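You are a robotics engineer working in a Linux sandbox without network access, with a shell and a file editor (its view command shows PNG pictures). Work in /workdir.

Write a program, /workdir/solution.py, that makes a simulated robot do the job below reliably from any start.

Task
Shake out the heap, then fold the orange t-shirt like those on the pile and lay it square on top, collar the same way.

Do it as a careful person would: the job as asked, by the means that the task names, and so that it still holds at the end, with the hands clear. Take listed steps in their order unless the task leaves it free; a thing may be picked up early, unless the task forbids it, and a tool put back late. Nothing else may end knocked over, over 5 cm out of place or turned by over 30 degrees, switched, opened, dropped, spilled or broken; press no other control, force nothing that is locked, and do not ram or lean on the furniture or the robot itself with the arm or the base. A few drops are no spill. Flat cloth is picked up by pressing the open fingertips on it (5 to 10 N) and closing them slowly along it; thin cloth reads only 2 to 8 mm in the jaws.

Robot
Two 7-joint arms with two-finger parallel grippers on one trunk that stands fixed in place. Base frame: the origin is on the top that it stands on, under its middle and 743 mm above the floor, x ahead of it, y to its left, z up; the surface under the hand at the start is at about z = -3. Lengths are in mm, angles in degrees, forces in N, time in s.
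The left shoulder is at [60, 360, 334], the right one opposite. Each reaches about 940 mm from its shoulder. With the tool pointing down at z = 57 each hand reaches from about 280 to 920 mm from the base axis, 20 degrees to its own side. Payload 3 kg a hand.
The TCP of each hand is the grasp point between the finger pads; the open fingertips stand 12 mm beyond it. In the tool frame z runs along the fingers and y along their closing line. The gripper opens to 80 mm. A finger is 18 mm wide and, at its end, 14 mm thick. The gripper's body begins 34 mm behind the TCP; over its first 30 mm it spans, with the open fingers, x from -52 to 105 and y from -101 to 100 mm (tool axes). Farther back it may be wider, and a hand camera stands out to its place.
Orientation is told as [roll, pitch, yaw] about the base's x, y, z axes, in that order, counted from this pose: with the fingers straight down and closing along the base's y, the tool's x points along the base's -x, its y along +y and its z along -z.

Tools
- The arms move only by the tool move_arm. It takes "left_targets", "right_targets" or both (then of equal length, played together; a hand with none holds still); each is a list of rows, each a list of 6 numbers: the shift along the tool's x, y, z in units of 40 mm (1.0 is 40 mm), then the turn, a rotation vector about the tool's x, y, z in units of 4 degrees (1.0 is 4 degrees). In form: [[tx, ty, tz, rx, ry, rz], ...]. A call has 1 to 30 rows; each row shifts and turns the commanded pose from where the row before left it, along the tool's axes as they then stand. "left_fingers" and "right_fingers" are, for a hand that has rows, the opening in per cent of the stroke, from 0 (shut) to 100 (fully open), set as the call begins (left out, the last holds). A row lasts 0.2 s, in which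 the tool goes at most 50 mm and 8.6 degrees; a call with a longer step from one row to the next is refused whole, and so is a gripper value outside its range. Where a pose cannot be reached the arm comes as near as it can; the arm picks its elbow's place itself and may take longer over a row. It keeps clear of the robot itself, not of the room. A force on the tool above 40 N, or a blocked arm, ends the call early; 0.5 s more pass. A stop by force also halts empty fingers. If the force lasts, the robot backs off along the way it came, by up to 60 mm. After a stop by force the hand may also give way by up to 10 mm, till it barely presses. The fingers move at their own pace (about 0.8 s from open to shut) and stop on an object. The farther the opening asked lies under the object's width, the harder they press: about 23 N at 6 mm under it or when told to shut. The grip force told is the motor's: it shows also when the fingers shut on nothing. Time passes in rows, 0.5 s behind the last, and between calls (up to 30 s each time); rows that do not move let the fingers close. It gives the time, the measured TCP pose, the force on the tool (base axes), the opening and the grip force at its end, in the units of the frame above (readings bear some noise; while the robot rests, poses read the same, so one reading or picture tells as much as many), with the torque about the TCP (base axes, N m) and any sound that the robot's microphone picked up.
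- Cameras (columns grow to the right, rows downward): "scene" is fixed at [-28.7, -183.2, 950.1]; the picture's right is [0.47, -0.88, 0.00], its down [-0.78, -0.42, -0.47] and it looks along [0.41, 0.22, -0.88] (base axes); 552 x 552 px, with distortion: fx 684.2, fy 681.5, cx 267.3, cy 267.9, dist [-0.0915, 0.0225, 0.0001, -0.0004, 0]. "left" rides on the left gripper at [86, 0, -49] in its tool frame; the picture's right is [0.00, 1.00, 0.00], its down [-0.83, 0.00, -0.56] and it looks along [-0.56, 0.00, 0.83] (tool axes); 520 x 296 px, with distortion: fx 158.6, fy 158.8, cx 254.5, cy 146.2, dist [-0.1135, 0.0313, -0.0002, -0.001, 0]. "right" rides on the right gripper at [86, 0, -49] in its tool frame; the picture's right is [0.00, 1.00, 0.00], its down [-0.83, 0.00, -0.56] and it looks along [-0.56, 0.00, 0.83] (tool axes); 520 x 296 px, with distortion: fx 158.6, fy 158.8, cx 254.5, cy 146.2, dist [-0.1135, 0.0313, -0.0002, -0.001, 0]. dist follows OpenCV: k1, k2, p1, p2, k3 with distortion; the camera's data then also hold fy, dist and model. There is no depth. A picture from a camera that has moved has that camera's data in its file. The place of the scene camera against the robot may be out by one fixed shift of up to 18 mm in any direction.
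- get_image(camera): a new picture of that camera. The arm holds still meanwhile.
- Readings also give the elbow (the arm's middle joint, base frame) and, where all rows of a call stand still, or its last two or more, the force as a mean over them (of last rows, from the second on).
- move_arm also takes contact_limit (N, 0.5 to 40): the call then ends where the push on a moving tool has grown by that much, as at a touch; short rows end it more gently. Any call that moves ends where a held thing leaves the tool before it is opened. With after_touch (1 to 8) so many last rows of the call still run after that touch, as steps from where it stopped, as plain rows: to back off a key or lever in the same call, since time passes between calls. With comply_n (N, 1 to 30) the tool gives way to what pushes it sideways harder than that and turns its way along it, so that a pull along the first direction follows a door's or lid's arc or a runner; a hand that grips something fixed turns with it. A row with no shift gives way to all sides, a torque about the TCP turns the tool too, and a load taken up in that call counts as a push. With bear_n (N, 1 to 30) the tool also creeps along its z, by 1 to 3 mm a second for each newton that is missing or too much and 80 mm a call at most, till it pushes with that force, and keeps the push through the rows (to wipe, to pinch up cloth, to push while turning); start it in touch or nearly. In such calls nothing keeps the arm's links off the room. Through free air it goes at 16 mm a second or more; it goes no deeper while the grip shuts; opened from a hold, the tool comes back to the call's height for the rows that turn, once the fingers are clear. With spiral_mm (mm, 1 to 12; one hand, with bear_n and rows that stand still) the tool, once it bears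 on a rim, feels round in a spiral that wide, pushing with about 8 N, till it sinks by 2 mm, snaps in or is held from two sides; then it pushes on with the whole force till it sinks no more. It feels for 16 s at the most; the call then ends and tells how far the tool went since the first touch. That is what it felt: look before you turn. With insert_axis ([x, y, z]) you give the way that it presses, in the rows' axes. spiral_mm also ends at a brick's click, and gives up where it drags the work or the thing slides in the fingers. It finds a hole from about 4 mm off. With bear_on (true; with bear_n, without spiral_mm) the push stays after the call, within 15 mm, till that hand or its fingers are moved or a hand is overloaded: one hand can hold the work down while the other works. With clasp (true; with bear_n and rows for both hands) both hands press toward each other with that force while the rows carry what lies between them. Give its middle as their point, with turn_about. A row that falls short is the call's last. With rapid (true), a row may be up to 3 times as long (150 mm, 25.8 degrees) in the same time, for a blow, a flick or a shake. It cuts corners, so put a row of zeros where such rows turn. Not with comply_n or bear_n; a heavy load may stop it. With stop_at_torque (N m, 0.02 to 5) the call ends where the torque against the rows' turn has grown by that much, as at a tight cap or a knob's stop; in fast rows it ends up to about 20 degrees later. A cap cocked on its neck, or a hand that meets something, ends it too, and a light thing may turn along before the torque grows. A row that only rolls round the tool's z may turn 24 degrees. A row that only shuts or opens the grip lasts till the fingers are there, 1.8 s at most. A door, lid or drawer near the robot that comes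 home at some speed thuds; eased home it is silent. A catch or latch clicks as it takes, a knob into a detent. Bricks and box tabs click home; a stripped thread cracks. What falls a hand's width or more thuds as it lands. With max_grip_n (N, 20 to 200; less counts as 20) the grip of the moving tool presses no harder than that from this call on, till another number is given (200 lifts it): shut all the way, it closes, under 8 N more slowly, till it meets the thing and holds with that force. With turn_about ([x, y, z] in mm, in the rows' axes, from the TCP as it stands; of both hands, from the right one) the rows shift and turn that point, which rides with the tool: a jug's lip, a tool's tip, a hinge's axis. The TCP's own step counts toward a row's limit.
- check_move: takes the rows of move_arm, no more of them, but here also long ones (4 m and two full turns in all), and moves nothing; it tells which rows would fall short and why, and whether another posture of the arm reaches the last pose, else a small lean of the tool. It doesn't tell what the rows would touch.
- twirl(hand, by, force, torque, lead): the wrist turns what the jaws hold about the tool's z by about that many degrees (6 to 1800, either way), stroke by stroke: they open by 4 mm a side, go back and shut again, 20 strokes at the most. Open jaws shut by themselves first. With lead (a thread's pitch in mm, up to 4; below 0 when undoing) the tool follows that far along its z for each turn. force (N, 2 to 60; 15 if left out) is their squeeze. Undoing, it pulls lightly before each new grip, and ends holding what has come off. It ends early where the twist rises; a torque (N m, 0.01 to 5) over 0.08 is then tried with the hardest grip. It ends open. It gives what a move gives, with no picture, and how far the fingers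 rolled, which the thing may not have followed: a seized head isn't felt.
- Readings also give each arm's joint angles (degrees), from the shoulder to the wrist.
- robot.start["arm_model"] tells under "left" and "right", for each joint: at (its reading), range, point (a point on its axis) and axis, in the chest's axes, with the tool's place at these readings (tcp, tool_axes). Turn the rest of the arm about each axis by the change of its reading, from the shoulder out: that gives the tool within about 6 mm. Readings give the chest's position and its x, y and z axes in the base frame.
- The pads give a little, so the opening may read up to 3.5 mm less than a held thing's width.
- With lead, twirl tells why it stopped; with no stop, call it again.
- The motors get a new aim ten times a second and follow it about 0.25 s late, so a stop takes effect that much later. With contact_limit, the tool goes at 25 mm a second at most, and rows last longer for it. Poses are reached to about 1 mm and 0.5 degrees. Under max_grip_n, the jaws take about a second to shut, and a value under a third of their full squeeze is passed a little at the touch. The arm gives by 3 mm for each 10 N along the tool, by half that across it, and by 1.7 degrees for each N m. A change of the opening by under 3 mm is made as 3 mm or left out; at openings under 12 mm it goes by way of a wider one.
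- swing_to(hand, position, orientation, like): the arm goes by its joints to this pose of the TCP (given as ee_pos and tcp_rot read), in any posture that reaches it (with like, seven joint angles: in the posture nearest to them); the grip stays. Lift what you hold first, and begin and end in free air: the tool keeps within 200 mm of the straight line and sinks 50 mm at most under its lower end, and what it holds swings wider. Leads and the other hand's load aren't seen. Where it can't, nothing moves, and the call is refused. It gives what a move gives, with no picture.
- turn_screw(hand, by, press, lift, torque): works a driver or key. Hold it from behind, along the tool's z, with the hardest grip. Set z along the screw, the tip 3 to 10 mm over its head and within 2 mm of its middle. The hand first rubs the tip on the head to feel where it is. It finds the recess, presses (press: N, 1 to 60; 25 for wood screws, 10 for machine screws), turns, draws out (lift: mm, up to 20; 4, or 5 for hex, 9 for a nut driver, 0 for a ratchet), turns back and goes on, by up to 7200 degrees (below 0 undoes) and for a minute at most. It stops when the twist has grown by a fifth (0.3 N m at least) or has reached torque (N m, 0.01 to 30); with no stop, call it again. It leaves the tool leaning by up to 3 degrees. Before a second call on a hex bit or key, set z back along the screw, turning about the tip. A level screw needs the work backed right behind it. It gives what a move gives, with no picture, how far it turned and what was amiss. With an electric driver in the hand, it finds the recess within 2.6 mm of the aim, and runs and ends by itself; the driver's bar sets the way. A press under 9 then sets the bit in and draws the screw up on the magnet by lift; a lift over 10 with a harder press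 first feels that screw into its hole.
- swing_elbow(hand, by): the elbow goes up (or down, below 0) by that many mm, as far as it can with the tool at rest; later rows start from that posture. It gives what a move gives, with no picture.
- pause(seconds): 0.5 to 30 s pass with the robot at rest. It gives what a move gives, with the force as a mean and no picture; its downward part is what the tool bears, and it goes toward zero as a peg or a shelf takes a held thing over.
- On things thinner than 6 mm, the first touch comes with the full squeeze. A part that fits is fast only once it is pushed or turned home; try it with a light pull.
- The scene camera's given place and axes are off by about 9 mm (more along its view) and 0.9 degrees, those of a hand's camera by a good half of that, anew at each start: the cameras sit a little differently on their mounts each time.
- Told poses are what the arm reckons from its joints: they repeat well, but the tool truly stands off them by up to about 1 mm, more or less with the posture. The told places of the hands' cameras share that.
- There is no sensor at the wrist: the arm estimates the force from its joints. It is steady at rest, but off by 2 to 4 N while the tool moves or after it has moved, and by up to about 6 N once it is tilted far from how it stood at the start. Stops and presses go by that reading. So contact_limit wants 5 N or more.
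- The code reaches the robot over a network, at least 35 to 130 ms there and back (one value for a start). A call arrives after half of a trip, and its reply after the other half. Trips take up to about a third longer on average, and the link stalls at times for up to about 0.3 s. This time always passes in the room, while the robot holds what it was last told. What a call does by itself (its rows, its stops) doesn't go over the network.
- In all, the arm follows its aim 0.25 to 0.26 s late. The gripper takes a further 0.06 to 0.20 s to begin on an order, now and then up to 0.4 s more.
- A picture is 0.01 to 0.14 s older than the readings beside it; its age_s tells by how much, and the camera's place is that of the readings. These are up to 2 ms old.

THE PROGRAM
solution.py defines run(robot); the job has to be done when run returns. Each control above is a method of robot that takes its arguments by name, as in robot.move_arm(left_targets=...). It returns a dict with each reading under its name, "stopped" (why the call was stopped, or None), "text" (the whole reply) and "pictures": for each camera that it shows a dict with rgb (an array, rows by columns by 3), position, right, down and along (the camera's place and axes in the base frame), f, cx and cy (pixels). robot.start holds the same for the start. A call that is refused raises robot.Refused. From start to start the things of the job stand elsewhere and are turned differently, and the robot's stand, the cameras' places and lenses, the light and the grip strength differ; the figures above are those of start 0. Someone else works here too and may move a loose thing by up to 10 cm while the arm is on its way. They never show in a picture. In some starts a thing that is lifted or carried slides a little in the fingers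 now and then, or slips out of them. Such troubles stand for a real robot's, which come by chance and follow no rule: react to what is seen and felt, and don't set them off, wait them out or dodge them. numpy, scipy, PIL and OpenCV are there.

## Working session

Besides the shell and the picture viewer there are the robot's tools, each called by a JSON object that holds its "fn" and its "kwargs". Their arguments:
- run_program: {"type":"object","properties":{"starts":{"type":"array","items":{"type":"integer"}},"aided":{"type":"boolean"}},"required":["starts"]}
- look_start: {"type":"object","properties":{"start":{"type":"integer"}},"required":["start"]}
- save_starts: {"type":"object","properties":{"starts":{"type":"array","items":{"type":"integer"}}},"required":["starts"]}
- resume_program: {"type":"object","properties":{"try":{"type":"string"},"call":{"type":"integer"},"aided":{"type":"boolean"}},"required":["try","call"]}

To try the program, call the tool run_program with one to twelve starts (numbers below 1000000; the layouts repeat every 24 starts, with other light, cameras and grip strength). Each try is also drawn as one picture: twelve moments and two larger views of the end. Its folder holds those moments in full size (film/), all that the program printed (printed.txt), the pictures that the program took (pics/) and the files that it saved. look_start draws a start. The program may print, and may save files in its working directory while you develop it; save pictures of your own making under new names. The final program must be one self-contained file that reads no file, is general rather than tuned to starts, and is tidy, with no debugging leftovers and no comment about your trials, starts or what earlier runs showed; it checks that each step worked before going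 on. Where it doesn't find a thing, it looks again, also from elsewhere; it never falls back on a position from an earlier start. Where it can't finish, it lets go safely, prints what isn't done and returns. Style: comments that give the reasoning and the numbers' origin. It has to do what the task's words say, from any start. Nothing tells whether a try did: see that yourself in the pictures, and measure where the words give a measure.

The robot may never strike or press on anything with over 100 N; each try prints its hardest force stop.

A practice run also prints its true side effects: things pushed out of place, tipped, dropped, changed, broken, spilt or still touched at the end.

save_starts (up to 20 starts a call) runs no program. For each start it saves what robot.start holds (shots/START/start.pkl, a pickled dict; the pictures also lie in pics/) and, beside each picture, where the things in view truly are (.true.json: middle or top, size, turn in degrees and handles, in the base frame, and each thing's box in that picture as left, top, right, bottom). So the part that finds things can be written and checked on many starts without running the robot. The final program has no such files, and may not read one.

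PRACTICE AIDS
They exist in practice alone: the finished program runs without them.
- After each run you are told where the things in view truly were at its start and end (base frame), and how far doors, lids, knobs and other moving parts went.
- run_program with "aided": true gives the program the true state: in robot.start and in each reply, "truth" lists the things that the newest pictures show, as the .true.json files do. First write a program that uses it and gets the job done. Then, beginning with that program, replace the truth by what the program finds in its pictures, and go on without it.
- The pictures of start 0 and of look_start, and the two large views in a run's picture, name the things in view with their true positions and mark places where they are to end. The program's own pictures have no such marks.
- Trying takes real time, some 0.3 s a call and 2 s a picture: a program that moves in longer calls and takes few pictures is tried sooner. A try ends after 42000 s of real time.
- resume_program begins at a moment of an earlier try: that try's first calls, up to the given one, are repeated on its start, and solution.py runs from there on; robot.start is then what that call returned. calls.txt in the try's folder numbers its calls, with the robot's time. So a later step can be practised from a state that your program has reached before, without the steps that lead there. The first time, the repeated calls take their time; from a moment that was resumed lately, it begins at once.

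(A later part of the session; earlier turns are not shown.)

View /workdir/view/a.jpg

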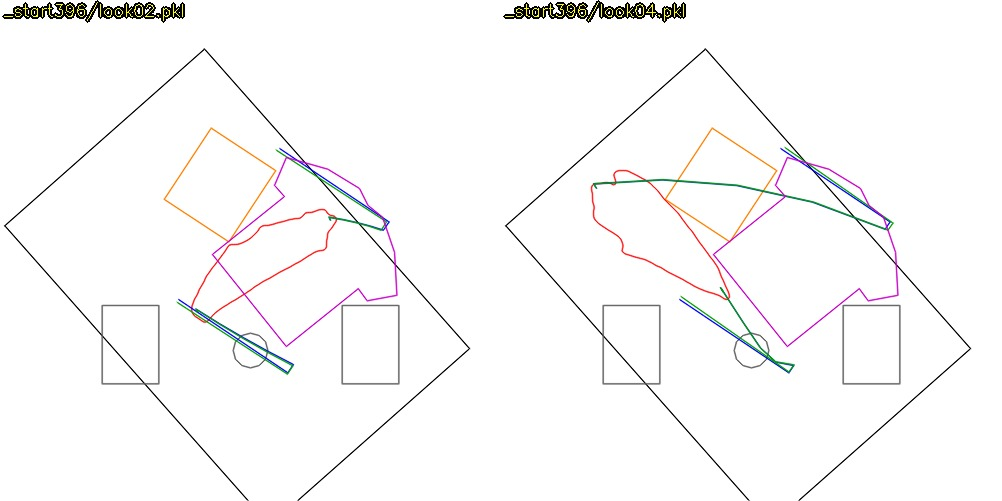

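```bash
cd /workdir && cat dev/t47.py; python3 dev/t47.py '04[235]*' | cut -c1-200 | head -70; grep "PLANS\|READY\|LIE\|FLAT\|LOOK" runs/045_start388/log.txt | cut -c1-150 | sed 's/\.0,/,/g' | head -70
```

```text
# lays: grips (in shirt terms), spans, and how flat the result was
import sys,re,glob,numpy as np
def P(l): return {m[1]:np.array(m[2].split(','),float) for m in re.finditer(r'([lr]):\[([^\]]*)\]',l)}
for f in [f for p in sys.argv[1:] for f in sorted(glob.glob(f'/workdir/runs/{p}/log.txt'))]:
    own=None; cur=None; op=None
    for l in open(f):
        w=l.split()
        if len(w)<3: continue
        if w[1]=='PLANS': op=w[2]
        if w[1]=='LOOK' and w[3]!='None':
            t=eval(l.split(None,3)[3]); own=np.array(t[0])
            if cur and 'rel' in cur:
                print(f.split('/')[3][:3],f.split('start')[1][:-8],cur['g'],'w',cur['w'],'span',cur['s0'],cur.get('s1'),cur['rel'],'n',cur.get('n'),'z',cur.get('z'),'at',cur.get('at'),'tilt',cur['tilt'],'-> open',t[2])
            cur=None
        if w[2]=='shake_and_lay>pinch' and op=='40':
            p=list(P(l).values()); d=[np.linalg.norm(own[:,:2]-x[:2],axis=1) for x in p]
            cur=dict(g=' '.join('hhcc'[x.argmin()]+str(int(x.min())) for x in d),s0=int(np.linalg.norm((p[0]-p[1])[:3])))
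        if cur and w[2]=='stretch>bear':
            p=list(P(l).values()); cur['s1']=int(np.linalg.norm((p[0]-p[1])[:3])); cur['n']=cur.get('n',0)+1
        if cur and w[2]=='shake_and_lay>bear' and 'z' not in cur or cur and w[2]=='stretch>bear':
            p=list(P(l).values()); cur['z']=int(p[0][2]); cur['at']=np.int32((p[0]+p[1])[:2]/2)
        if cur and w[2]=='shake_and_lay>bear':
            p=list(P(l).values()); cur['rel']=int(np.linalg.norm((p[0]-p[1])[:3])); cur['w']=','.join(re.findall(r' w([\d.]+)',l)); cur['tilt']=int(max(abs(x[4:]).max() for x in p))
042 145 h16 c19 w 3.5,4.3 span 349 361 363 n 1 z 518 at [145 116] tilt 0 -> open 0.94
042 145 c19 h65 w 3.2,4.1 span 346 362 361 n 1 z 517 at [ 123 -329] tilt 4 -> open 0.94
042 145 h44 c23 w 3.5,3.5 span 311 348 336 n 2 z 569 at [507 254] tilt 18 -> open 0.93
042 162 c28 h37 w 2.2,5.4 span 340 360 356 n 1 z 569 at [204 317] tilt 0 -> open 0.86
042 170 c23 h23 w 3.2,4.3 span 318 361 364 n 3 z 570 at [ 227 -279] tilt 0 -> open 0.81
042 179 c26 h35 w 3.1,5.3 span 326 360 358 n 2 z 566 at [ 197 -143] tilt 0 -> open 0.79
042 192 c25 h41 w 4.7,3.4 span 322 356 357 n 2 z 517 at [393 171] tilt 3 -> open 0.88
042 192 h32 c26 w 3.4,2.5 span 375 None 361 n None z 516 at [676  18] tilt 6 -> open 0.89
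042 192 h25 c40 w 3.1,4.0 span 364 None 364 n None z 516 at [ 712 -216] tilt 24 -> open 0.91
042 192 c27 h19 w 3.4,3.4 span 363 None 363 n None z 564 at [ 119 -309] tilt 0 -> open 0.95
042 211 c19 h24 w 2.5,3.6 span 353 361 361 n 1 z 563 at [-46  10] tilt 1 -> open 0.96
042 231 c7 h27 w 5.0,3.6 span 311 361 351 n 3 z 563 at [ 193 -158] tilt 0 -> open 0.84
042 231 c61 h56 w 3.1,3.6 span 374 None 361 n None z 562 at [ 190 -159] tilt 0 -> open 0.82
042 231 h24 c11 w 3.8,4.2 span 338 359 358 n 1 z 562 at [ 321 -199] tilt 0 -> open 0.98
042 237 h25 c30 w 4.2,3.1 span 351 362 363 n 1 z 566 at [675 -73] tilt 13 -> open 0.92
042 237 h20 c17 w 3.5,3.8 span 347 361 356 n 1 z 567 at [676 -73] tilt 20 -> open 0.99
042 243 c22 h24 w 3.1,3.8 span 347 360 362 n 1 z 510 at [ 470 -269] tilt 9 -> open 0.95
042 263 c16 h21 w 2.9,3.7 span 353 361 362 n 1 z 520 at [ 271 -238] tilt 12 -> open 0.96
042 269 c17 h32 w 3.1,3.4 span 329 361 361 n 2 z 566 at [ 165 -152] tilt 0 -> open 0.87
042 274 c17 h33 w 3.1,2.5 span 340 360 359 n 1 z 567 at [55  7] tilt 0 -> open 0.93
043 341 c24 h19 w 3.8,3.4 span 359 None 361 n None z 566 at [ 202 -143] tilt 0 -> open 0.94
043 343 c23 h32 w 1.7,2.9 span 341 360 361 n 1 z 521 at [256 219] tilt 30 -> open 0.88
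043 347 h26 h17 w 3.4,3.8 span 312 341 331 n 2 z 506 at [ 457 -229] tilt 0 -> open 0.93
043 351 c17 h35 w 3.5,3.2 span 334 361 362 n 2 z 562 at [ 176 -133] tilt 0 -> open 0.92
043 352 c23 h38 w 4.0,3.6 span 338 356 354 n 1 z 570 at [ 179 -162] tilt 0 -> open 0.94
043 352 h36 c16 w 3.2,3.2 span 335 362 361 n 2 z 520 at [4 0] tilt 0 -> open 0.99
043 357 h45 c20 w 5.8,3.8 span 318 362 365 n 3 z 512 at [180 152] tilt 8 -> open 0.87
043 357 c29 h35 w 2.6,3.5 span 345 360 364 n 1 z 512 at [ 724 -162] tilt 23 -> open 0.97
043 360 c26 h34 w 4.0,4.7 span 350 361 359 n 1 z 571 at [ 151 -350] tilt 0 -> open 0.9
043 361 h31 h45 w 4.2,3.9 span 290 321 309 n 2 z 515 at [ 162 -339] tilt 0 -> open 0.78
043 369 c24 h20 w 3.2,4.6 span 357 None 363 n None z 564 at [  49 -358] tilt 0 -> open 0.91
043 369 h37 h11 w 4.4,3.4 span 284 330 327 n 3 z 510 at [134  67] tilt 51 -> open 0.67
043 369 c23 h25 w 3.8,3.0 span 344 361 361 n 1 z 514 at [600  62] tilt 14 -> open 0.91
043 369 h61 c36 w 3.6,3.4 span 336 362 362 n 2 z 566 at [ 703 -220] tilt 13 -> open 0.91
043 374 c14 h30 w 3.1,3.5 span 355 None 359 n None z 567 at [ 229 -250] tilt 25 -> open 0.94
043 378 c23 h24 w 3.2,4.0 span 338 359 359 n 1 z 569 at [193 319] tilt 0 -> open 0.84
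043 378 c21 h33 w 3.2,4.0 span 338 359 362 n 1 z 569 at [192 320] tilt 0 -> open 0.98
043 382 c28 h34 w 3.3,3.0 span 336 361 362 n 2 z 568 at [182 280] tilt 0 -> open 0.92
045 385 h25 h24 w 1.9,2.8 span 298 329 315 n 2 z 508 at [469 178] tilt 7 -> open 0.92
045 385 h18 c29 w 3.2,3.2 span 349 361 360 n 1 z 563 at [471 278] tilt 14 -> open 0.99
045 386 c24 h23 w 2.9,3.8 span 333 363 362 n 2 z 569 at [ 225 -292] tilt 0 -> open 0.91
045 388 h29 c11 w 4.2,3.4 span 352 362 360 n 1 z 518 at [178 246] tilt 29 -> open 0.9
045 388 h56 h25 w 3.9,4.2 span 274 290 276 n 1 z 513 at [114 132] tilt 5 -> open 0.78
045 388 c16 h43 w 5.7,3.6 span 266 332 317 n 4 z 568 at [ 132 -280] tilt 0 -> open 0.8
045 388 c18 h19 w 6.0,4.9 span 320 361 362 n 3 z 569 at [ 124 -288] tilt 0 -> open 0.87
045 401 h24 h29 w 3.7,4.0 span 296 340 328 n 3 z 517 at [153 -95] tilt 24 -> open 0.89
045 401 h26 h33 w 4.2,4.0 span 284 329 319 n 3 z 516 at [ 607 -137] tilt 0 -> open 0.88
045 401 c14 h6 w 4.2,3.5 span 325 362 363 n 2 z 520 at [ 224 -210] tilt 32 -> open 0.95
045 404 h26 c22 w 3.8,3.2 span 329 362 359 n 2 z 569 at [693 -95] tilt 14 -> open 0.82
045 404 h26 c20 w 3.8,4.3 span 345 361 349 n 1 z 569 at [692 -95] tilt 20 -> open 0.96
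045 411 c24 h24 w 3.1,3.1 span 340 360 360 n 1 z 520 at [ 434 -336] tilt 7 -> open 0.94
045 414 c21 h32 w 2.6,3.5 span 308 360 360 n 3 z 515 at [552 105] tilt 14 -> open 0.88
045 414 c84 c139 w 3.5,2.6 span 272 295 281 n 2 z 473 at [146  14] tilt 0 -> open 0.83
045 414 h27 c15 w 3.2,3.8 span 321 361 360 n 3 z 516 at [-69   1] tilt 0 -> open 0.9
045 414 c11 h23 w 3.8,3.8 span 326 360 362 n 2 z 514 at [552 104] tilt 14 -> open 0.89
045 414 c18 h35 w 3.5,3.2 span 349 362 361 n 1 z 515 at [553 105] tilt 20 -> open 0.9
045 416 c25 h44 w 0.4,3.4 span 333 362 362 n 2 z 511 at [594  95] tilt 14 -> open 0.92
045 421 c24 h23 w 3.7,3.1 span 343 361 360 n 1 z 513 at [596 -50] tilt 39 -> open 0.95
045 422 c9 h31 w 3.9,3.9 span 324 361 358 n 2 z 563 at [ 159 -170] tilt 0 -> open 0.8
045 422 c19 h34 w 3.5,3.5 span 351 361 358 n 1 z 563 at [-7  9] tilt 0 -> open 0.96
045 431 c25 h21 w 3.1,2.1 span 324 359 359 n 2 z 568 at [38 20] tilt 0 -> open 0.87
045 431 c13 h42 w 3.1,3.1 span 329 361 361 n 2 z 567 at [ 148 -133] tilt 0 -> open 0.95
[25s] LOOK 1 ([[260, 15, -1.0], [222, -43, -1.0], [106, -35, 2.0], [174, 8, -1.0]], [188, 2, 66.0], 0.17, 102.0)
[26s] PLANS 60 [21.4 20.2 18.5 17.6 17.6 17.4]
[34s] READY 21 ['right'] mastR@0=26 fingr@0=36 arms@8=43
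[406s] LOOK 2 ([[173, 143, 1.0], [344, 101, 33.0], [556, -144, 13.0], [276, 197, 2.0]], [384, 22, 30.0], 0.33, 55.0)
[407s] PLANS 50 [ -6.9 -10.1 -12.1 -12.6 -14.7 -15. ]
[419s] READY -10 ['left', 'right'] jointL@5=15 jointR@7=15 pilel@12=30
[798s] LOOK 3 ([[350, 337, -1.0], [281, 48, -1.0], [554, -120, 16.0], [120, 23, 6.0]], [367, -86, 0.0], 0.57, 36.0)
[799s] LIE [431.5  98.5 252.6 131.6  41. ] 22.216378414609107 106740 False
[800s] PLANS 60 [34.3 34.1 33.7 32.3 32.1 32.1]
[804s] READY 34 ['left'] mastL@0=17 jointL@1=33 nearl@1=41
[1066s] LOOK 4 ([[343, 346, 16.0], [352, 533, 10.0], [277, 438, 7.0], [199, -3, 2.0]], [314, 248, 15.0], 0.37, 33.0)
[1067s] PLANS 50 [  1.6   0.4   0.3 -15.9 -16.5 -16.9]
[1075s] READY 2 ['right', 'left'] arms@6=13 mastR@6=13 jointL@1=22
[1388s] LOOK 5 ([[323, -148, -1.0], [651, -61, 1.0], [345, -284, 3.0], [160, 208, 3.0]], [151, -78, -1.0], 0.68, 30.0)
[1388s] LIE [363.8  -1.1 201.7 220.4  74.3] 6.483706100241301 128466 False
[1391s] PLANS 40 [10.8  8.4  6.4  6.1  5.7  3.2]
[1398s] READY 11 ['left', 'right'] pilel@0=5 jointR@11=23 nearr@10=23
[1649s] LOOK 6 ([[464, 44, -1.0], [596, -140, -1.0], [272, -341, 6.0], [121, 165, -1.0]], [103, -117, -1.0], 0.9, 27.0)
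[1653s] READY 15 ['left'] pilel@0=5 fingl@0=42 jointL@0=111
[1713s] LOOK 7 ([[479, 67, -1.0], [602, -127, -1.0], [287, -323, 6.0], [131, 174, -1.0]], [114, -104, -1.0], 0.9, 21.0)
[1718s] READY 33 ['right'] mastR@1=14 jointR@1=17 nearr@1=40
[1765s] LOOK 8 ([[468, 70, -1.0], [594, -124, 1.0], [270, -323, 7.0], [110, 170, -1.0]], [90, -108, -1.0], 0.91, 22.0)
[1765s] FLAT False flaw 56.97675074601233 [ 4.3 -7.8]
[1766s] LIE [303.3 -41.9 199.1 244.  193.5] 7.347193914721143 172386 False
[1769s] PLANS 40 [-14.7 -17.  -17.  -19.4 -20.2 -21.5]
[1777s] READY -15 ['left', 'right'] fingl@0=-0 pilel@0=5 mastR@8=13
[2001s] LOOK 9 ([[550, -124, 2.0], [423, -318, -9.0], [144, -85, 8.0], [421, 107, -1.0]], [235, 108, 2.0], 0.78, 39.0)
[2005s] READY 24 ['left'] pilel@0=5 farl@1=67 jointL@1=67
[2067s] LOOK 10 ([[594, -132, 2.0], [435, -293, -43.0], [182, -96, 8.0], [452, 98, -1.0]], [268, 98, 2.0], 0.77, 38.0)
[2071s] READY 33 ['left'] mastL@1=96 arms@1=107 pilel@0=151
[2127s] LOOK 11 ([[548, -159, 2.0], [404, -342, -20.0], [129, -116, 7.0], [451, 95, -1.0]], [232, 81, 1.0], 0.8, 38.0)
[2133s] READY 33 ['left'] jointL@1=22 nearl@1=47 mastL@1=51
[2190s] LOOK 12 ([[540, -157, 2.0], [391, -341, -10.0], [123, -116, 8.0], [442, 99, -1.0]], [210, 96, 0.0], 0.81, 33.0)
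[2195s] READY 33 ['left'] jointL@0=23 nearl@1=44 pilel@0=110
[2245s] LOOK 13 ([[535, -150, 3.0], [386, -336, -1.0], [118, -116, 9.0], [432, 112, -1.0]], [201, 110, 0.0], 0.83, 26.0)
[2249s] READY 33 ['left'] mastL@1=38 arms@1=67 jointR@0=161
[2305s] LOOK 14 ([[511, -155, 3.0], [364, -337, -1.0], [80, -128, 9.0], [423, 113, -1.0]], [183, 95, 1.0], 0.84, 26.0)
[2305s] FLAT False flaw 48.511807413962146 [-13.4 -28.3]
[2305s] LIE [329.7 -76.8 129.6 189.4 203.5] 15.827367507219495 158499 False
[2309s] PLANS 40 [-17.8 -18.6 -21.1 -27.5 -29.8 -30. ]
[2317s] READY -18 ['left', 'right'] pilel@0=4 fingl@0=5 jointR@6=15
[2583s] LOOK 15 ([[623, -58, 1.0], [422, -214, 2.0], [186, -187, 9.0], [422, 212, -1.0]], [210, 86, -1.0], 0.8, 33.0)
[2586s] READY 24 ['left'] farl@1=67 jointL@1=67 pilel@0=99
[2641s] LOOK 16 ([[640, -93, 2.0], [443, -255, 0.0], [203, -211, 9.0], [438, 178, -1.0]], [228, 56, -1.0], 0.81, 27.0)
[2644s] READY 33 ['left'] pilel@0=5 fingl@0=62 farl@1=79
[2692s] LOOK 17 ([[712, -79, -8.0], [514, -240, -4.0], [276, -217, 9.0], [479, 158, -1.0]], [289, 51, -1.0], 0.77, 24.0)
[2695s] READY 15 ['left'] fingl@0=33 farl@1=64 jointL@1=64
[2765s] LOOK 18 ([[711, -78, -11.0], [522, -243, -29.0], [285, -237, 9.0], [479, 158, -1.0]], [289, 29, -1.0], 0.76, 24.0)
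[2771s] READY 33 ['left'] jointL@1=60 nearl@1=83 pilel@0=83
[2815s] LOOK 19 ([[705, -71, 0.0], [516, -248, -15.0], [250, -211, 9.0], [466, 163, -1.0]], [244, 64, 0.0], 0.8, 27.0)
[2820s] READY 33 ['left'] mastL@1=53 jointL@1=55 nearl@1=78
[2858s] LOOK 20 ([[686, -62, -1.0], [497, -249, -8.0], [221, -199, 9.0], [452, 164, -1.0]], [221, 72, -1.0], 0.81, 29.0)
[2862s] READY 33 ['left'] jointL@1=40 mastL@1=47 nearl@1=65
[2898s] LOOK 21 ([[663, -53, -1.0], [483, -251, -2.0], [194, -190, 9.0], [430, 167, -1.0]], [197, 80, -1.0], 0.82, 28.0)
[2898s] FLAT False flaw 71.51788380198963 [-106.9  -30.5]
[2898s] LIE [386.6 -62.  148.7 109.5 137.6] 14.594399173253267 153477 False
[2901s] PLANS 40 [-29.4 -30.5 -31.8 -33.2 -35.5 -35.7]
[2908s] READY -29 ['left', 'right'] pilel@0=5 piler@0=13 jointR@6=15
[3093s] LOOK 22 ([[625, -52, -1.0], [468, -204, -1.0], [127, -149, 11.0], [405, 211, 2.0]], [185, 120, -1.0], 0.87, 26.0)
[3096s] READY 33 ['left'] pilel@0=5 fingl@0=18 farl@1=131
[3143s] LOOK 23 ([[655, -54, -1.0], [491, -204, -1.0], [151, -146, 11.0], [425, 204, 2.0]], [205, 120, -1.0], 0.87, 27.0)
[3143s] FLAT False flaw 53.34774882315166 [-41.2 -76.2]
[3143s] LIE [378.4 -30.8 143.7 113.7 160.2] 12.34466315684411 164196 False
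[3147s] PLANS 40 [-14.4 -16.7 -16.9 -21.4 -21.5 -21.6]
[3155s] READY -14 ['left', 'right'] pilel@0=-1 fingr@0=3 mastR@8=14
```

```bash
cd /workdir && cat > dev/t51.py <<'EOF'
# fold pinches: pitch, jaws, slips
import sys,re,glob,numpy as np
def P(l): return {m[1]:np.array(m[2].split(','),float) for m in re.finditer(r'([lr]):\[([^\]]*)\]',l)}
for f in [f for p in sys.argv[1:] for f in sorted(glob.glob(f'/workdir/runs/{p}/log.txt'))]:
    o=[]; cur=None
    for l in open(f):
        w=l.split()
        if len(w)<3: continue
        if w[1]=='READY': sc=w[2]
        if w[2]=='fold>pinch' or w[2]=='pinch>stay' and cur:
            p=P(l); cur=f"[{sc} p"+','.join(str(int(x[4])) for x in p.values())+' w'+','.join(re.findall(r' w([\d.]+)',l))
        if w[2]=='fold>bear' and cur:
            cur+='>'+','.join(re.findall(r' w([\d.]+)',l))+(' SLIP z%d'%max(x[2] for x in P(l).values()) if 'left the' in l else '')
        if w[1]=='SEE' and cur: o.append(cur+' f%d]'%float(w[-1])); cur=None
    print(f.split('start')[1][:-8],' '.join(o))
EOF
python3 dev/t51.py '04[35]*' | cut -c1-220; grep -B4 -A3 "left the tool" runs/045_start416/log.txt | cut -c1-330 | head -12
```

```text
341 [26 p0,0 w3.2,3.1>3.2,3.1 f31] [17 p0,0 w2.2,2.3>2.0,2.3 f8]
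343 [-3 p-5,0 w2.5,2.5>2.7,2.5 f12] [-13 p33,-3 w2.5,3.4>2.5,3.4 f12]
347 [25 p17,0 w1.9,3.8>1.9,3.7 f11] [43 p0,0 w3.7,2.6>3.5,2.6 f7]
351 [27 p0,0 w3.4,2.8>3.4,2.8 f16] [28 p0,0 w2.8,2.4>2.6,2.3 f9]
352 [22 p0,0 w2.9,2.5>2.9,2.5 f20] [22 p-3,0 w2.9,2.5>3.2,2.5 f28]
357 [22 p14,16 w2.3,3.2>2.3,2.9 f11] [26 p0,0 w2.6,2.3>2.6,2.3 f13]
360 [68 p0,0 w3.7,3.1>3.7,3.1 f21] [-20 p35,5 w2.8,2.5>2.8,2.5>2.8,2.5 f25]
361 [22 p0,15 w2.6,4.2>2.3,3.9 f13] [20 p2,0 w2.3,2.6>2.6,2.1 f26]
369 
374 [20 p0,25 w2.4,2.4>2.4,2.8 f12] [15 p0,0 w2.4,2.1>2.4,2.4 f27]
378 [60 p0,0 w2.9,2.5>2.9,2.5 f34] [27 p24,0 w1.8,2.5>1.8,2.5 f15]
382 [62 p0,0 w2.6,2.6>2.6,3.0 f30] [27 p25,0 w1.9,2.6>1.9,2.6 f11] [1 p15,-18 w0.0,2.6 f14]
385 [-49 p35,0 w0.0,2.2 f11] [-45 p34,-1 w1.8,2.8>0.0,2.8 SLIP z107 f115]
386 [31 p0,0 w2.6,2.6>2.6,2.6 f14] [24 p0,0 w2.6,2.6>2.9,2.6 f15]
388 
396 
401 [14 p0,0 w2.4,2.4>2.4,2.4 f12] [19 p0,11 w3.3,3.3>3.3,3.3 f29] [-8 p-6,-17 w0.0,2.0 f11] [-12 p-5,-17 w0.0,2.2 f11]
404 [26 p0,0 w2.4,2.9>2.2,2.9 f14] [-3 p-11,25 w2.9,2.2>2.9,2.2 f10]
411 [20 p20,0 w2.2,2.4>2.2,2.4 f15] [6 p0,-2 w3.6,2.6>3.2,2.4 f11]
414 [-33 p17,29 w2.2,1.9>2.2,1.9 f29] [-8 p0,7 w2.6,2.6>2.6,2.6 f10] [-10 p2,-17 w2.2,0.0 f12]
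416 [2 p0,4 w2.7,2.3>2.7,2.3 f12] [5 p5,25 w2.7,2.3>2.3,0.0 SLIP z62 f27]
421 [-8 p0,-3 w2.3,2.5>2.3,2.5 f13] [11 p26,24 w2.0,3.2>2.0,3.1 f11]
422 [17 p24,24 w2.3,2.0>2.3,2.3 f8] [28 p0,0 w2.3,2.3>2.7,2.7 f12]
431 [24 p0,0 w2.4,2.4>2.4,2.4 f18] [54 p0,0 w3.8,2.4>3.8,2.4 f9]
[1460s] t=383.3 pinch>press 7 34   l:[91.6, -155.4, 14.5, -45.0, 5.2, 4.5] F[-0.3, 0.1, -0.9] w33.8 J[ 95  32  -8 126] r:[292.9, -415.5, 13.2, -37.3, 25.4, -2.7] F[0.1, -0.8, 0.6] w33.8 J[-31  14  13 164]
[1475s] t=385.1 press>touch 17 None {'contact_limit': 6} stopped in row 6 (right hand): the force on the tool changed by as much as was asked; the  l:[91.6, -155.0, 6.5, -44.9, 5.2, 4.5] F[-0.4, 0.5, 0.4] w33.8 J[ 95  33  -7 126] r:[293.7, -415.8, 8.7, -37.2, 25.4, -2.6] F[-0.4, -0.2, 1.6] w33.8 J[-31  15  13 164]
[1487s] t=386.3 press>touch 12 None {'contact_limit': 6} stopped in row 3 (left hand): the force on the tool changed by as much as was asked; the c l:[91.6, -155.1, 5.8, -44.9, 5.2, 4.5] F[0.0, 0.5, 1.0] w33.8 J[ 95  33  -7 126]
[1502s] t=387.9 fold>pinch 2 0 {'max_grip_n': 20}  l:[97.9, -148.7, 5.7, -44.6, 5.2, 4.4] F[0.6, -0.1, -0.5] w2.7 J[ 94  33  -7 127] r:[299.2, -408.6, 9.2, -37.3, 25.4, -2.7] F[-1.7, -0.1, 0.6] w2.3 J[-30  16  14 164]
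[1527s] t=390.7 fold>bear 15 None  stopped in row 12 (right hand): the held thing left the tool; the commanded pose is now th l:[192.2, -52.8, 42.1, -37.4, 0.6, -8.4] F[-1.9, 0.8, -1.6] w2.3 J[ 69  19   6 148] r:[441.3, -221.7, 62.4, -37.5, -0.3, -8.6] F[-0.9, 0.5, -0.6] w0.0 J[-19  17  35 147]
[1527s] FAIL stopped in row 12 (right hand): the held thing left the tool; the commanded pose is now the measured one {'left': array([215.1, -28.7,  15.8, -37.5,   0. ,   0. ]), 'right': array([ 475.1, -177.6,   18.8,  -37.5,    0. ,    0. ])} t: 390.7 | left_ee_pos: [192.2, -52.8, 42.1] | left_tcp_rot: [-8.4, 0.6, -37.4] | left
[1538s] t=391.9 let_go>stay 1 40.0   l:[192.3, -52.7, 42.0, -37.3, 0.6, -8.3] F[-2.0, 0.0, -1.1] w40.3 J[ 69  19   5 148] r:[441.4, -221.6, 62.5, -37.5, -0.3, -8.4] F[-0.4, 0.4, 0.1] w39.9 J[-19  17  35 148]
[1539s] t=393.5 let_go>rise 5 None   l:[191.8, -52.0, 181.0, -37.3, 0.5, -8.3] F[-0.2, 0.9, -3.3] w40.3 J[ 73  -5  -1 152] r:[441.6, -221.0, 180.1, -37.5, -0.3, -8.4] F[-1.2, 0.9, -0.2] w39.9 J[-23  -8  45 149]
[1540s] t=394.3 fold>rise 1 None   l:[191.8, -52.3, 180.1, -37.3, 0.6, -8.3] F[-1.0, 1.2, -2.8] w40.3 J[ 73  -5  -1 152] r:[441.7, -221.1, 179.8, -37.5, -0.3, -8.4] F[-1.3, 1.0, 0.1] w39.9 J[-23  -8  45 149]
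```

```bash
cd /workdir && for s in 386 401 404 411 414 416 421 422 431; do echo "== $s $(head -1 runs/045_start$s/log.txt)"; grep "\] EXT\|\] TUG\|\] DONE\|\] PUSH" runs/045_start$s/log.txt | cut -d' ' -f2- | sed 's/\.[0-9]*//g; s/  */ /g' | awk '{ if ($1=="EXT" && prev=="EXT" && n>1 && 0) next; print; prev=$1; n++}' | (head -1; tail -7); done
```

```text
== 386 [0s] VARIANT 60
EXT [248 316] [484 525] size [239 210] frame [371 414 -1] [-18, 2, -8, -21]
== 401 [0s] VARIANT 60
EXT [-131 144] [ 73 377] size [227 189] frame [-28 251 -84] [2, -11, -8, -14]
== 404 [0s] VARIANT 60
EXT [-353 297 ] [-120 507] size [225 190] frame [-259 409 169] [1, -6, -4, -22]
== 411 [0s] VARIANT 70
EXT [116 2] [391 274] size [234 196] frame [266 134 -37] [-4, -11, -50, -27]
== 414 [0s] VARIANT 70
EXT [120 74] [392 343] size [238 198] frame [274 196 -34] [-6, -9, -6, -6]
== 416 [0s] VARIANT 70
EXT [-106 200] [151 456] size [231 231] frame [ 21 310 -103] [-7, -9, 2, 4]
== 421 [0s] VARIANT 70
EXT [204 87] [459 337] size [237 187] frame [342 207 -23] [4, -11, -6, -22]
== 422 [0s] VARIANT 70
EXT [312 596] [550 816] size [232 191] frame [441 703 -9] [0, -9, -12, -19]
== 431 [0s] VARIANT 70
EXT [215 446] [470 681] size [231 192] frame [356 563 -16] [0, -12, -12, -17]
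```

```bash
cd /workdir && for s in 386 401 404 411 414 416 421 422 431; do echo "== $s"; grep "\] EXT\|\] TUG\|\] DONE\|\] PUSH" runs/045_start$s/log.txt | cut -d' ' -f2- | sed 's/\.[0-9]*//g; s/  */ /g' > /tmp/x; grep -n "TUG" /tmp/x | head -1 | cut -d: -f1 > /tmp/n; n=$(cat /tmp/n); tail -n +$((n-1)) /tmp/x | sed '/DONE/q'; done
```

```text
== 386
EXT [-115 -129] [123 96] size [238 225] frame [ 10 -10 -0] [-13, -1, -10, -18]
TUG [-101 90 -103 -92] [6 5 4 3]
DONE
== 401
EXT [-117 -105] [121 96] size [238 201] frame [ 7 -4 0] [-10, -10, -12, -24]
TUG [-114 75 -104 -95] [ 0 19 6 0]
EXT [-127 -101] [118 103] size [241 205] frame [ 2 5 -3] [-13, -8, -14, -20]
TUG [-113 98 -120 -77] [ 0 0 0 17]
EXT [-132 -103] [120 103] size [253 207 ] frame [-1 -1 2] [-14, -9, -10, -26]
TUG [-124 74 -121 -90] [ 0 21 0 4]
EXT [-139 -113] [118 109] size [253 223] frame [-7 4 -4] [-13, -1, -14, -18]
DONE
== 404
EXT [-117 -103] [111 100] size [229 204] frame [ 9 -3 0] [-9, -7, -6, -14]
TUG [-113 86 -110 -91] [0 9 0 4]
DONE
== 411
EXT [-122 -106] [115 100] size [236 205] frame [ 2 -2 -1] [-14, -12, -8, -28]
TUG [-112 91 -116 -86] [0 4 0 9 ]
DONE
== 414
EXT [-121 -105] [118 110] size [240 216] frame [5 2 0] [-19, -9, -8, -4]
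TUG [-115 91 -113 -91] [0 3 0 4]
DONE
== 416
EXT [-129 -125] [114 124] size [244 249] frame [-4 -2 -0] [12, -5, -18, 4]
TUG [-115 104 -123 -113] [0 0 0 0]
DONE
== 421
EXT [-123 -105] [112 98] size [235 203 ] frame [ 1 -2 -0] [-11, -12, -12, -26]
TUG [-113 87 -113 -93] [0 7 0 2]
DONE
== 422
EXT [-122 -96] [134 124] size [250 221] frame [ 6 13 4] [-16, -1, -10, -20]
TUG [-115 96 -103 -66] [ 1 0 13 29]
EXT [-131 -108] [129 112 ] size [251 221] frame [-1 -0 5] [-16, -9, -14, -16]
TUG [-127 76 -108 -92] [ 0 18 9 3]
EXT [-133 -100] [121 116] size [249 218] frame [-2 7 2] [-18, -10, -12, -12]
TUG [-130 96 -115 -79] [ 0 0 1 16]
EXT [-138 -118] [121 115 ] size [253 231] frame [-4 -4 3] [-7, -4, -12, -10]
DONE
== 431
EXT [-107 -120] [143 108] size [250 228] frame [ 26 -13 0] [-9, 7, -10, -16]
TUG [-86 59 -85 -98] [22 36 24 0 ]
DONE
```

```bash
cd /workdir && sed -n '/\] TUG/,$p' runs/045_start431/log.txt | cut -c1-260 | head -24; grep "\] eased" runs/045_start431/log.txt | tail -40 | awk 'length>140' | cut -c1-220 | sort -k3 -n -r | head -5; python3 -c "
import pickle;d=pickle.load(open('runs/045_start431/look01.pkl','rb'));print(d['pile'],d['table'])"; grep -n "carry>release" runs/045_start431/log.txt | cut -c1-300
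```

```text
[2553s] TUG [-86.9  59.1 -85.7 -98.8] [22.8 36.4 24.1  0. ]
[2553s] eased -9 [] ['right'] [16.8 24.1 27.7] fingr@0=-174 piler@4=-1 mastR@0=7
[2555s] swing right [-100. -225.  480.  135.    0.    0.] 584.2 [135.7, -63.6, 2.0, 145.0, 1.9, 98.5, 1.8] None
[2555s] SWING right [-169.5  -27.5  168.4   28.3   17.3   -4.5] it found no way there; nothing moved
[2555s] SWING right [-169.5  -27.5  168.4   28.3   17.3   -4.5] it found no way there; nothing moved
[2555s] SWING right [-169.5  -27.5  168.4   28.3   17.3   -4.5] it found no way there; nothing moved
[2557s] swing right [  50. -150.  480.   87.    0.    0.] 586.6 [89.8, -63.5, 1.4, 144.9, 1.3, 98.4, 3.6] None
[2559s] swing right [125.9  38.6 180.  -15.7  17.3  -4.5] 589.0 [77.9, -6.7, -2.0, 151.3, 25.9, 42.5, 70.6] None
[2559s] SWING right [-28.2  34.2 180.    6.3  17.3  -4.5] it found no way there; nothing moved
[2559s] SWING right [-28.2  34.2 180.    6.3  17.3  -4.5] it found no way there; nothing moved
[2559s] SWING right [-28.2  34.2 180.    6.3  17.3  -4.5] it found no way there; nothing moved
[2559s] eased -47 [] ['right'] [14.5 24.2 31.4] fingr@0=-173 piler@4=-7 mastR@0=8
[2561s] swing right [  50. -150.  480.   87.    0.    0.] 591.5 [89.7, -63.6, 1.5, 145.1, 1.3, 98.2, 3.7] None
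[2562s] swing right [-100. -225.  480.  135.    0.    0.] 593.6 [135.5, -63.7, 2.1, 145.1, 2.0, 98.4, 1.8] None
[2563s] SWING right [-169.5  -27.5  168.4   24.1   14.9   -4.5] it found no way there; nothing moved
[2563s] SWING right [-169.5  -27.5  168.4   24.1   14.9   -4.5] it found no way there; nothing moved
[2563s] SWING right [-169.5  -27.5  168.4   24.1   14.9   -4.5] it found no way there; nothing moved
[2564s] swing right [  50. -150.  480.   87.    0.    0.] 595.8 [89.9, -63.6, 1.3, 145.1, 1.2, 98.3, 3.7] None
[2566s] swing right [125.9  38.6 180.  -19.9  14.9  -4.5] 598.2 [73.4, -7.2, 3.3, 152.0, 24.5, 40.8, 76.2] None
[2566s] SWING right [-28.2  34.2 180.    2.1  14.9  -4.5] it found no way there; nothing moved
[2566s] SWING right [-28.2  34.2 180.    2.1  14.9  -4.5] it found no way there; nothing moved
[2566s] SWING right [-28.2  34.2 180.    2.1  14.9  -4.5] it found no way there; nothing moved
[2566s] eased -13 [] ['left'] [21.2 25.9 45.1] fingl@0=-171 pilel@0=-6 mastL@0=-2
[2569s] swing right [ 400. -480.  400.    0.    0.    0.] 601.8 [-18.8, -35.9, -0.6, 142.5, -0.2, 73.5, -19.4] None
[2093s] eased -14 [ -1.8   2.3  -6.9  -2.6   8.5 -10.7 122.3  32.2  14.3  48.6] ['right', 'left'] [20.5 38.3 60.3] pilel@9=-2 mastL@9=14 jointR@7=15
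[2090s] eased -14 [ -1.6   3.2  -8.4  -0.6   2.7  -6.5 117.8  23.8   5.1  49.1] ['right', 'left'] [24.3 30.7 62. ] pilel@9=-1 mastL@9=13 arms@9=14
[2095s] eased -15 [ -2.3   2.   -6.3  -3.    4.6  -8.3 127.9  32.1  14.4  50.4] ['right', 'left'] [15.  38.9 61.3] pilel@9=-1 mastL@9=14 jointR@6=17
[2094s] eased -15 [ -1.9   2.1  -6.2  -1.5   5.5  -8.2 124.5  33.4  14.2  49.6] ['right', 'left'] [17.3 38.5 61.3] pilel@9=-1 mastL@9=14 jointR@9=14
[2091s] eased -15 [ -1.9   2.3  -6.4  -0.3   2.7  -5.6 120.9   8.3   0.4  53.6] ['right', 'left'] [23.9 27.3 65.4] pilel@9=-3 mastL@6=14 arms@8=17
(array([-153.00857789, -117.09213979]), 308.08222500998113) (array([110., -50.]), 45.5)
325:[2530s] t=553.3 carry>release 10 32   r:[-292.2, -79.9, 112.3, 41.4, -13.1, -16.3] F[-0.7, 2.1, -1.3] w32.2 J[ 40 -58 103 129] l:[-97.5, -89.5, 149.1, -153.2, -40.3, -45.2] F[-2.1, 2.6, -0.8] w32.5 J[ 62  25  31 125]
```

```bash
cd /workdir && for s in 385 401 414; do echo == $s; grep "\] FOLD\|\] SLID\|\] FLAT" runs/045_start$s/log.txt | sed 's/\.[0-9]*//g; s/  */ /g; s/array//' | cut -c1-150; done; python3 -c "
import pickle;d=pickle.load(open('runs/045_start385/look01.pkl','rb'));print(d['pile'],d['table'])"; REACH=520 NOFIT=1 python3 dev/show.py view/a.jpg 4 300 runs/045_start385:-8:
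```

```text
== 385
[1119s] FLAT True flaw 18 [-30 9 ]
[1376s] FLAT False flaw 11 [-6 -7]
[1381s] FOLD [ 496 -137 148] -9 arms@0=-18 mastL@1=0 jointL@5=22
[1483s] FOLD [ 494 -139 148] -6 arms@0=-13 mastL@1=-2 jointL@5=22
== 401
[1737s] FLAT True flaw 15 [-7 -7]
[2205s] FLAT False flaw 48 [-46 20]
[2537s] FLAT False flaw 13 [-14 -32]
[2541s] FOLD [569 26 164] -17 fingr@0=-17 arms@6=6 jointL@6=27
[2594s] SLID (([-4, -6]), -4)
[2604s] FOLD [ 576 33 -199] 7 fingr@0=7 arms@6=14 nearl@3=23
[2701s] FOLD [ 578 31 -199] -48 fingr@0=-49 piler@0=-10 farr@0=22
[2795s] SLID (([ 33, 137]), -12)
[2802s] FOLD [501 -87 147] 19 pilel@1=19 piler@0=20 jointL@5=22
[3062s] SLID (([ 199, -281]), 102)
[3163s] SLID (([-4, 4]), -0)
[3169s] FOLD [468 245 250] -7 piler@5=-8 arms@0=-2 fingr@0=17
[3249s] FOLD [467 244 250] -12 piler@5=-12 arms@0=-7 farr@6=20
[3344s] FOLD [467 242 250] -8 piler@5=-8 arms@0=-6 farr@6=20
[3406s] SLID (([26, 78]), -11)
[3411s] FOLD [528 194 239] 19 farr@6=20 jointR@6=20 arms@0=21
[3717s] SLID (([161, 377 ]), 102)
== 414
[1305s] FLAT False flaw 37 [-195 -41 ]
[1790s] FLAT False flaw 49 [ -7 -69]
[2258s] FLAT True flaw 35 [-22 -82]
[2690s] FLAT True flaw 14 [ -7 -22]
[3031s] FLAT False flaw 19 [-51 -29]
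[3035s] FOLD [ 92 9 326] -37 arms@6=-40 mastR@1=-37 jointR@0=1
[3083s] SLID (([27 , 14]), 1)
[3091s] FOLD [120 15 -34] -24 arms@6=-33 mastR@1=-24 jointR@0=0
[3192s] SLID (([ 7, -4 ]), 2)
[3201s] FOLD [125 13 -33] -16 arms@6=-31 mastR@1=-17 jointR@0=-5
[3293s] SLID (([ 2, -5]), 0)
[3302s] FOLD [125 13 -33 ] -17 arms@6=-28 mastR@1=-17 jointR@0=-3
[3393s] SLID (([ 2, -5]), 0)
[3400s] FOLD [126 14 -33] -16 arms@6=-31 mastR@1=-17 jointR@0=-4
[3509s] FOLD [125 14 -34] -74 fingr@0=-74 piler@0=-8 mastL@6=-6
[3568s] SLID (([-8, 16]), -7)
[3572s] FOLD [128 31 -41] -64 fingr@0=-64 piler@0=-8 mastL@6=-6
[3619s] SLID (([ 0, 13]), -6)
[3625s] FOLD [135 41 -48] -7 piler@0=-8 mastL@6=-1 jointR@6=9
[3713s] FOLD [134 43 -49] -62 fingl@0=-63 fingr@0=-34 mastR@6=-31
[3777s] SLID (([-42, 145]), -12)
[3782s] FOLD [218 167 297] -12 arms@1=-14 fingl@0=-12 mastR@6=-10
[3852s] FOLD [220 167 297] -9 arms@0=-20 mastR@6=-10 fingl@0=-7
(array([596.07813691, 200.44635703]), 155.27157959461232) (array([270.,  80.]), 52.0)
```

View /workdir/view/a.jpg

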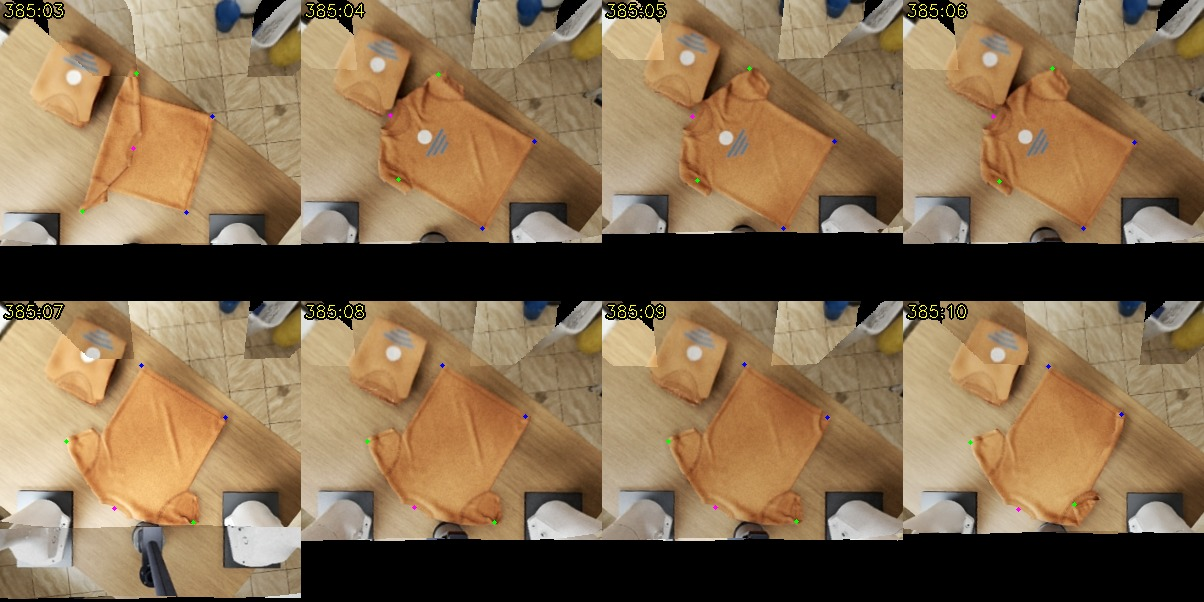

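```bash
cd /workdir && cat dev/ed.py dev/fake.py; python3 - <<'EOF'
import json,glob
print(len(glob.glob('/workdir/shots/*')))
t=json.load(open('/workdir/shots/300/pics/000_scene.true.json'))
print([{k:v for k,v in x.items() if k in('name','centre','yaw')} for x in t['things']])
EOF
```

```text
def sub(f,a,b):
    s=open(f).read(); assert a in s,(f,a); open(f,'w').write(s.replace(a,b))
def between(f,a,b,new):
    s=open(f).read(); i=s.index(a); j=s.index(b,i) if b else len(s); open(f,'w').write(s[:i]+new+s[j:])
B,A,V,S,P,J=['/workdir/src/'+n+'.py' for n in ('10_base','20_arms','30_vision','35_shirt','40_plan','50_job')]
R='/workdir/src/37_relief.py'
# kinematic stand-in for the robot, to catch errors offline
import sys,pickle,numpy as np
from scipy.spatial.transform import Rotation as Rot
sys.path.insert(0,'/workdir/dev')
from geo import *
class Fake:
    class Refused(Exception): pass
    def __init__(s,n):
        s.start=pickle.load(open(f'/workdir/shots/{n}/start.pkl','rb')); s.r=dict(s.start); P=survey(n)
        s.pics={'left':[P[i] for i in (0,2,4)],'right':[P[i] for i in (1,3,5)]}; s.k={'left':0,'right':0}
    def get_image(s,camera):
        import os
        if camera=='scene': return {'pictures':s.start['pictures']}
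        if os.environ.get('LOOK'): return {'pictures':{camera:pickle.load(open('/workdir/runs/'+os.environ['LOOK'],'rb'))['views'][camera=='right'][0]}}
        k=s.k[camera]; s.k[camera]+=1
        return {'pictures':{camera:s.pics[camera][k if k<3 else 0]}}
    def check_move(s,**a): return {'text':'every row is in reach'}
    def swing_elbow(s,hand,by): return s.r
    def swing_to(s,hand,position,orientation,like):
        r=s.r=dict(s.r); r[hand+'_ee_pos']=position; r[hand+'_tcp_rot']=orientation; return r
    def move_arm(s,**a):
        r=s.r=dict(s.r); D=np.diag([-1.,1,-1]); lim=3 if a.get('rapid') else 1
        for h in('left','right'):
            if h+'_targets' not in a: continue
            p=np.array(r[h+'_ee_pos']); R=Rot.from_euler('xyz',r[h+'_tcp_rot'],degrees=True).as_matrix()@D
            for row in np.array(a[h+'_targets'],float):
                if np.linalg.norm(row[:3])*40>50*lim or np.linalg.norm(row[3:])*4>8.6*lim: raise s.Refused(str(row))
                p=p+R@row[:3]*40; R=R@Rot.from_rotvec(row[3:]*4,degrees=True).as_matrix()
            n=len(a[h+'_targets']); p[2]=max(p[2],11)
            r[h+'_ee_pos']=p.round(1).tolist(); r[h+'_tcp_rot']=Rot.from_matrix(R@D).as_euler('xyz',degrees=True).tolist()
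            r[h+'_contact_force']=[0,0,7*(p[2]<12)]
            if h+'_fingers' in a: r[h+'_gripper_width']=max(4,a[h+'_fingers']*.8)
        r['t']=round(r['t']+n*.2+.6,1)
        return r
if __name__=='__main__':
    import os,time
    for n in sys.argv[1:]:
        os.makedirs(f'/tmp/f_start{n}',exist_ok=True); os.chdir(f'/tmp/f_start{n}')
        g={}; exec(compile(open('/workdir/solution.py').read(),'/workdir/solution.py','exec'),g); t=time.time(); print(n,end=' '); g['run'](Fake(int(n)%24)); print(round(time.time()-t,1))
64
[{'name': 'orange t-shirt', 'centre': [219.0, 35.0, 35.0]}, {'name': 'folded orange t-shirt', 'centre': [582.0, 227.0, 31.0], 'yaw': 56.0}, {'name': 'folded orange t-shirt', 'centre': [572.0, 236.0, 10.0], 'yaw': 54.0}]
```

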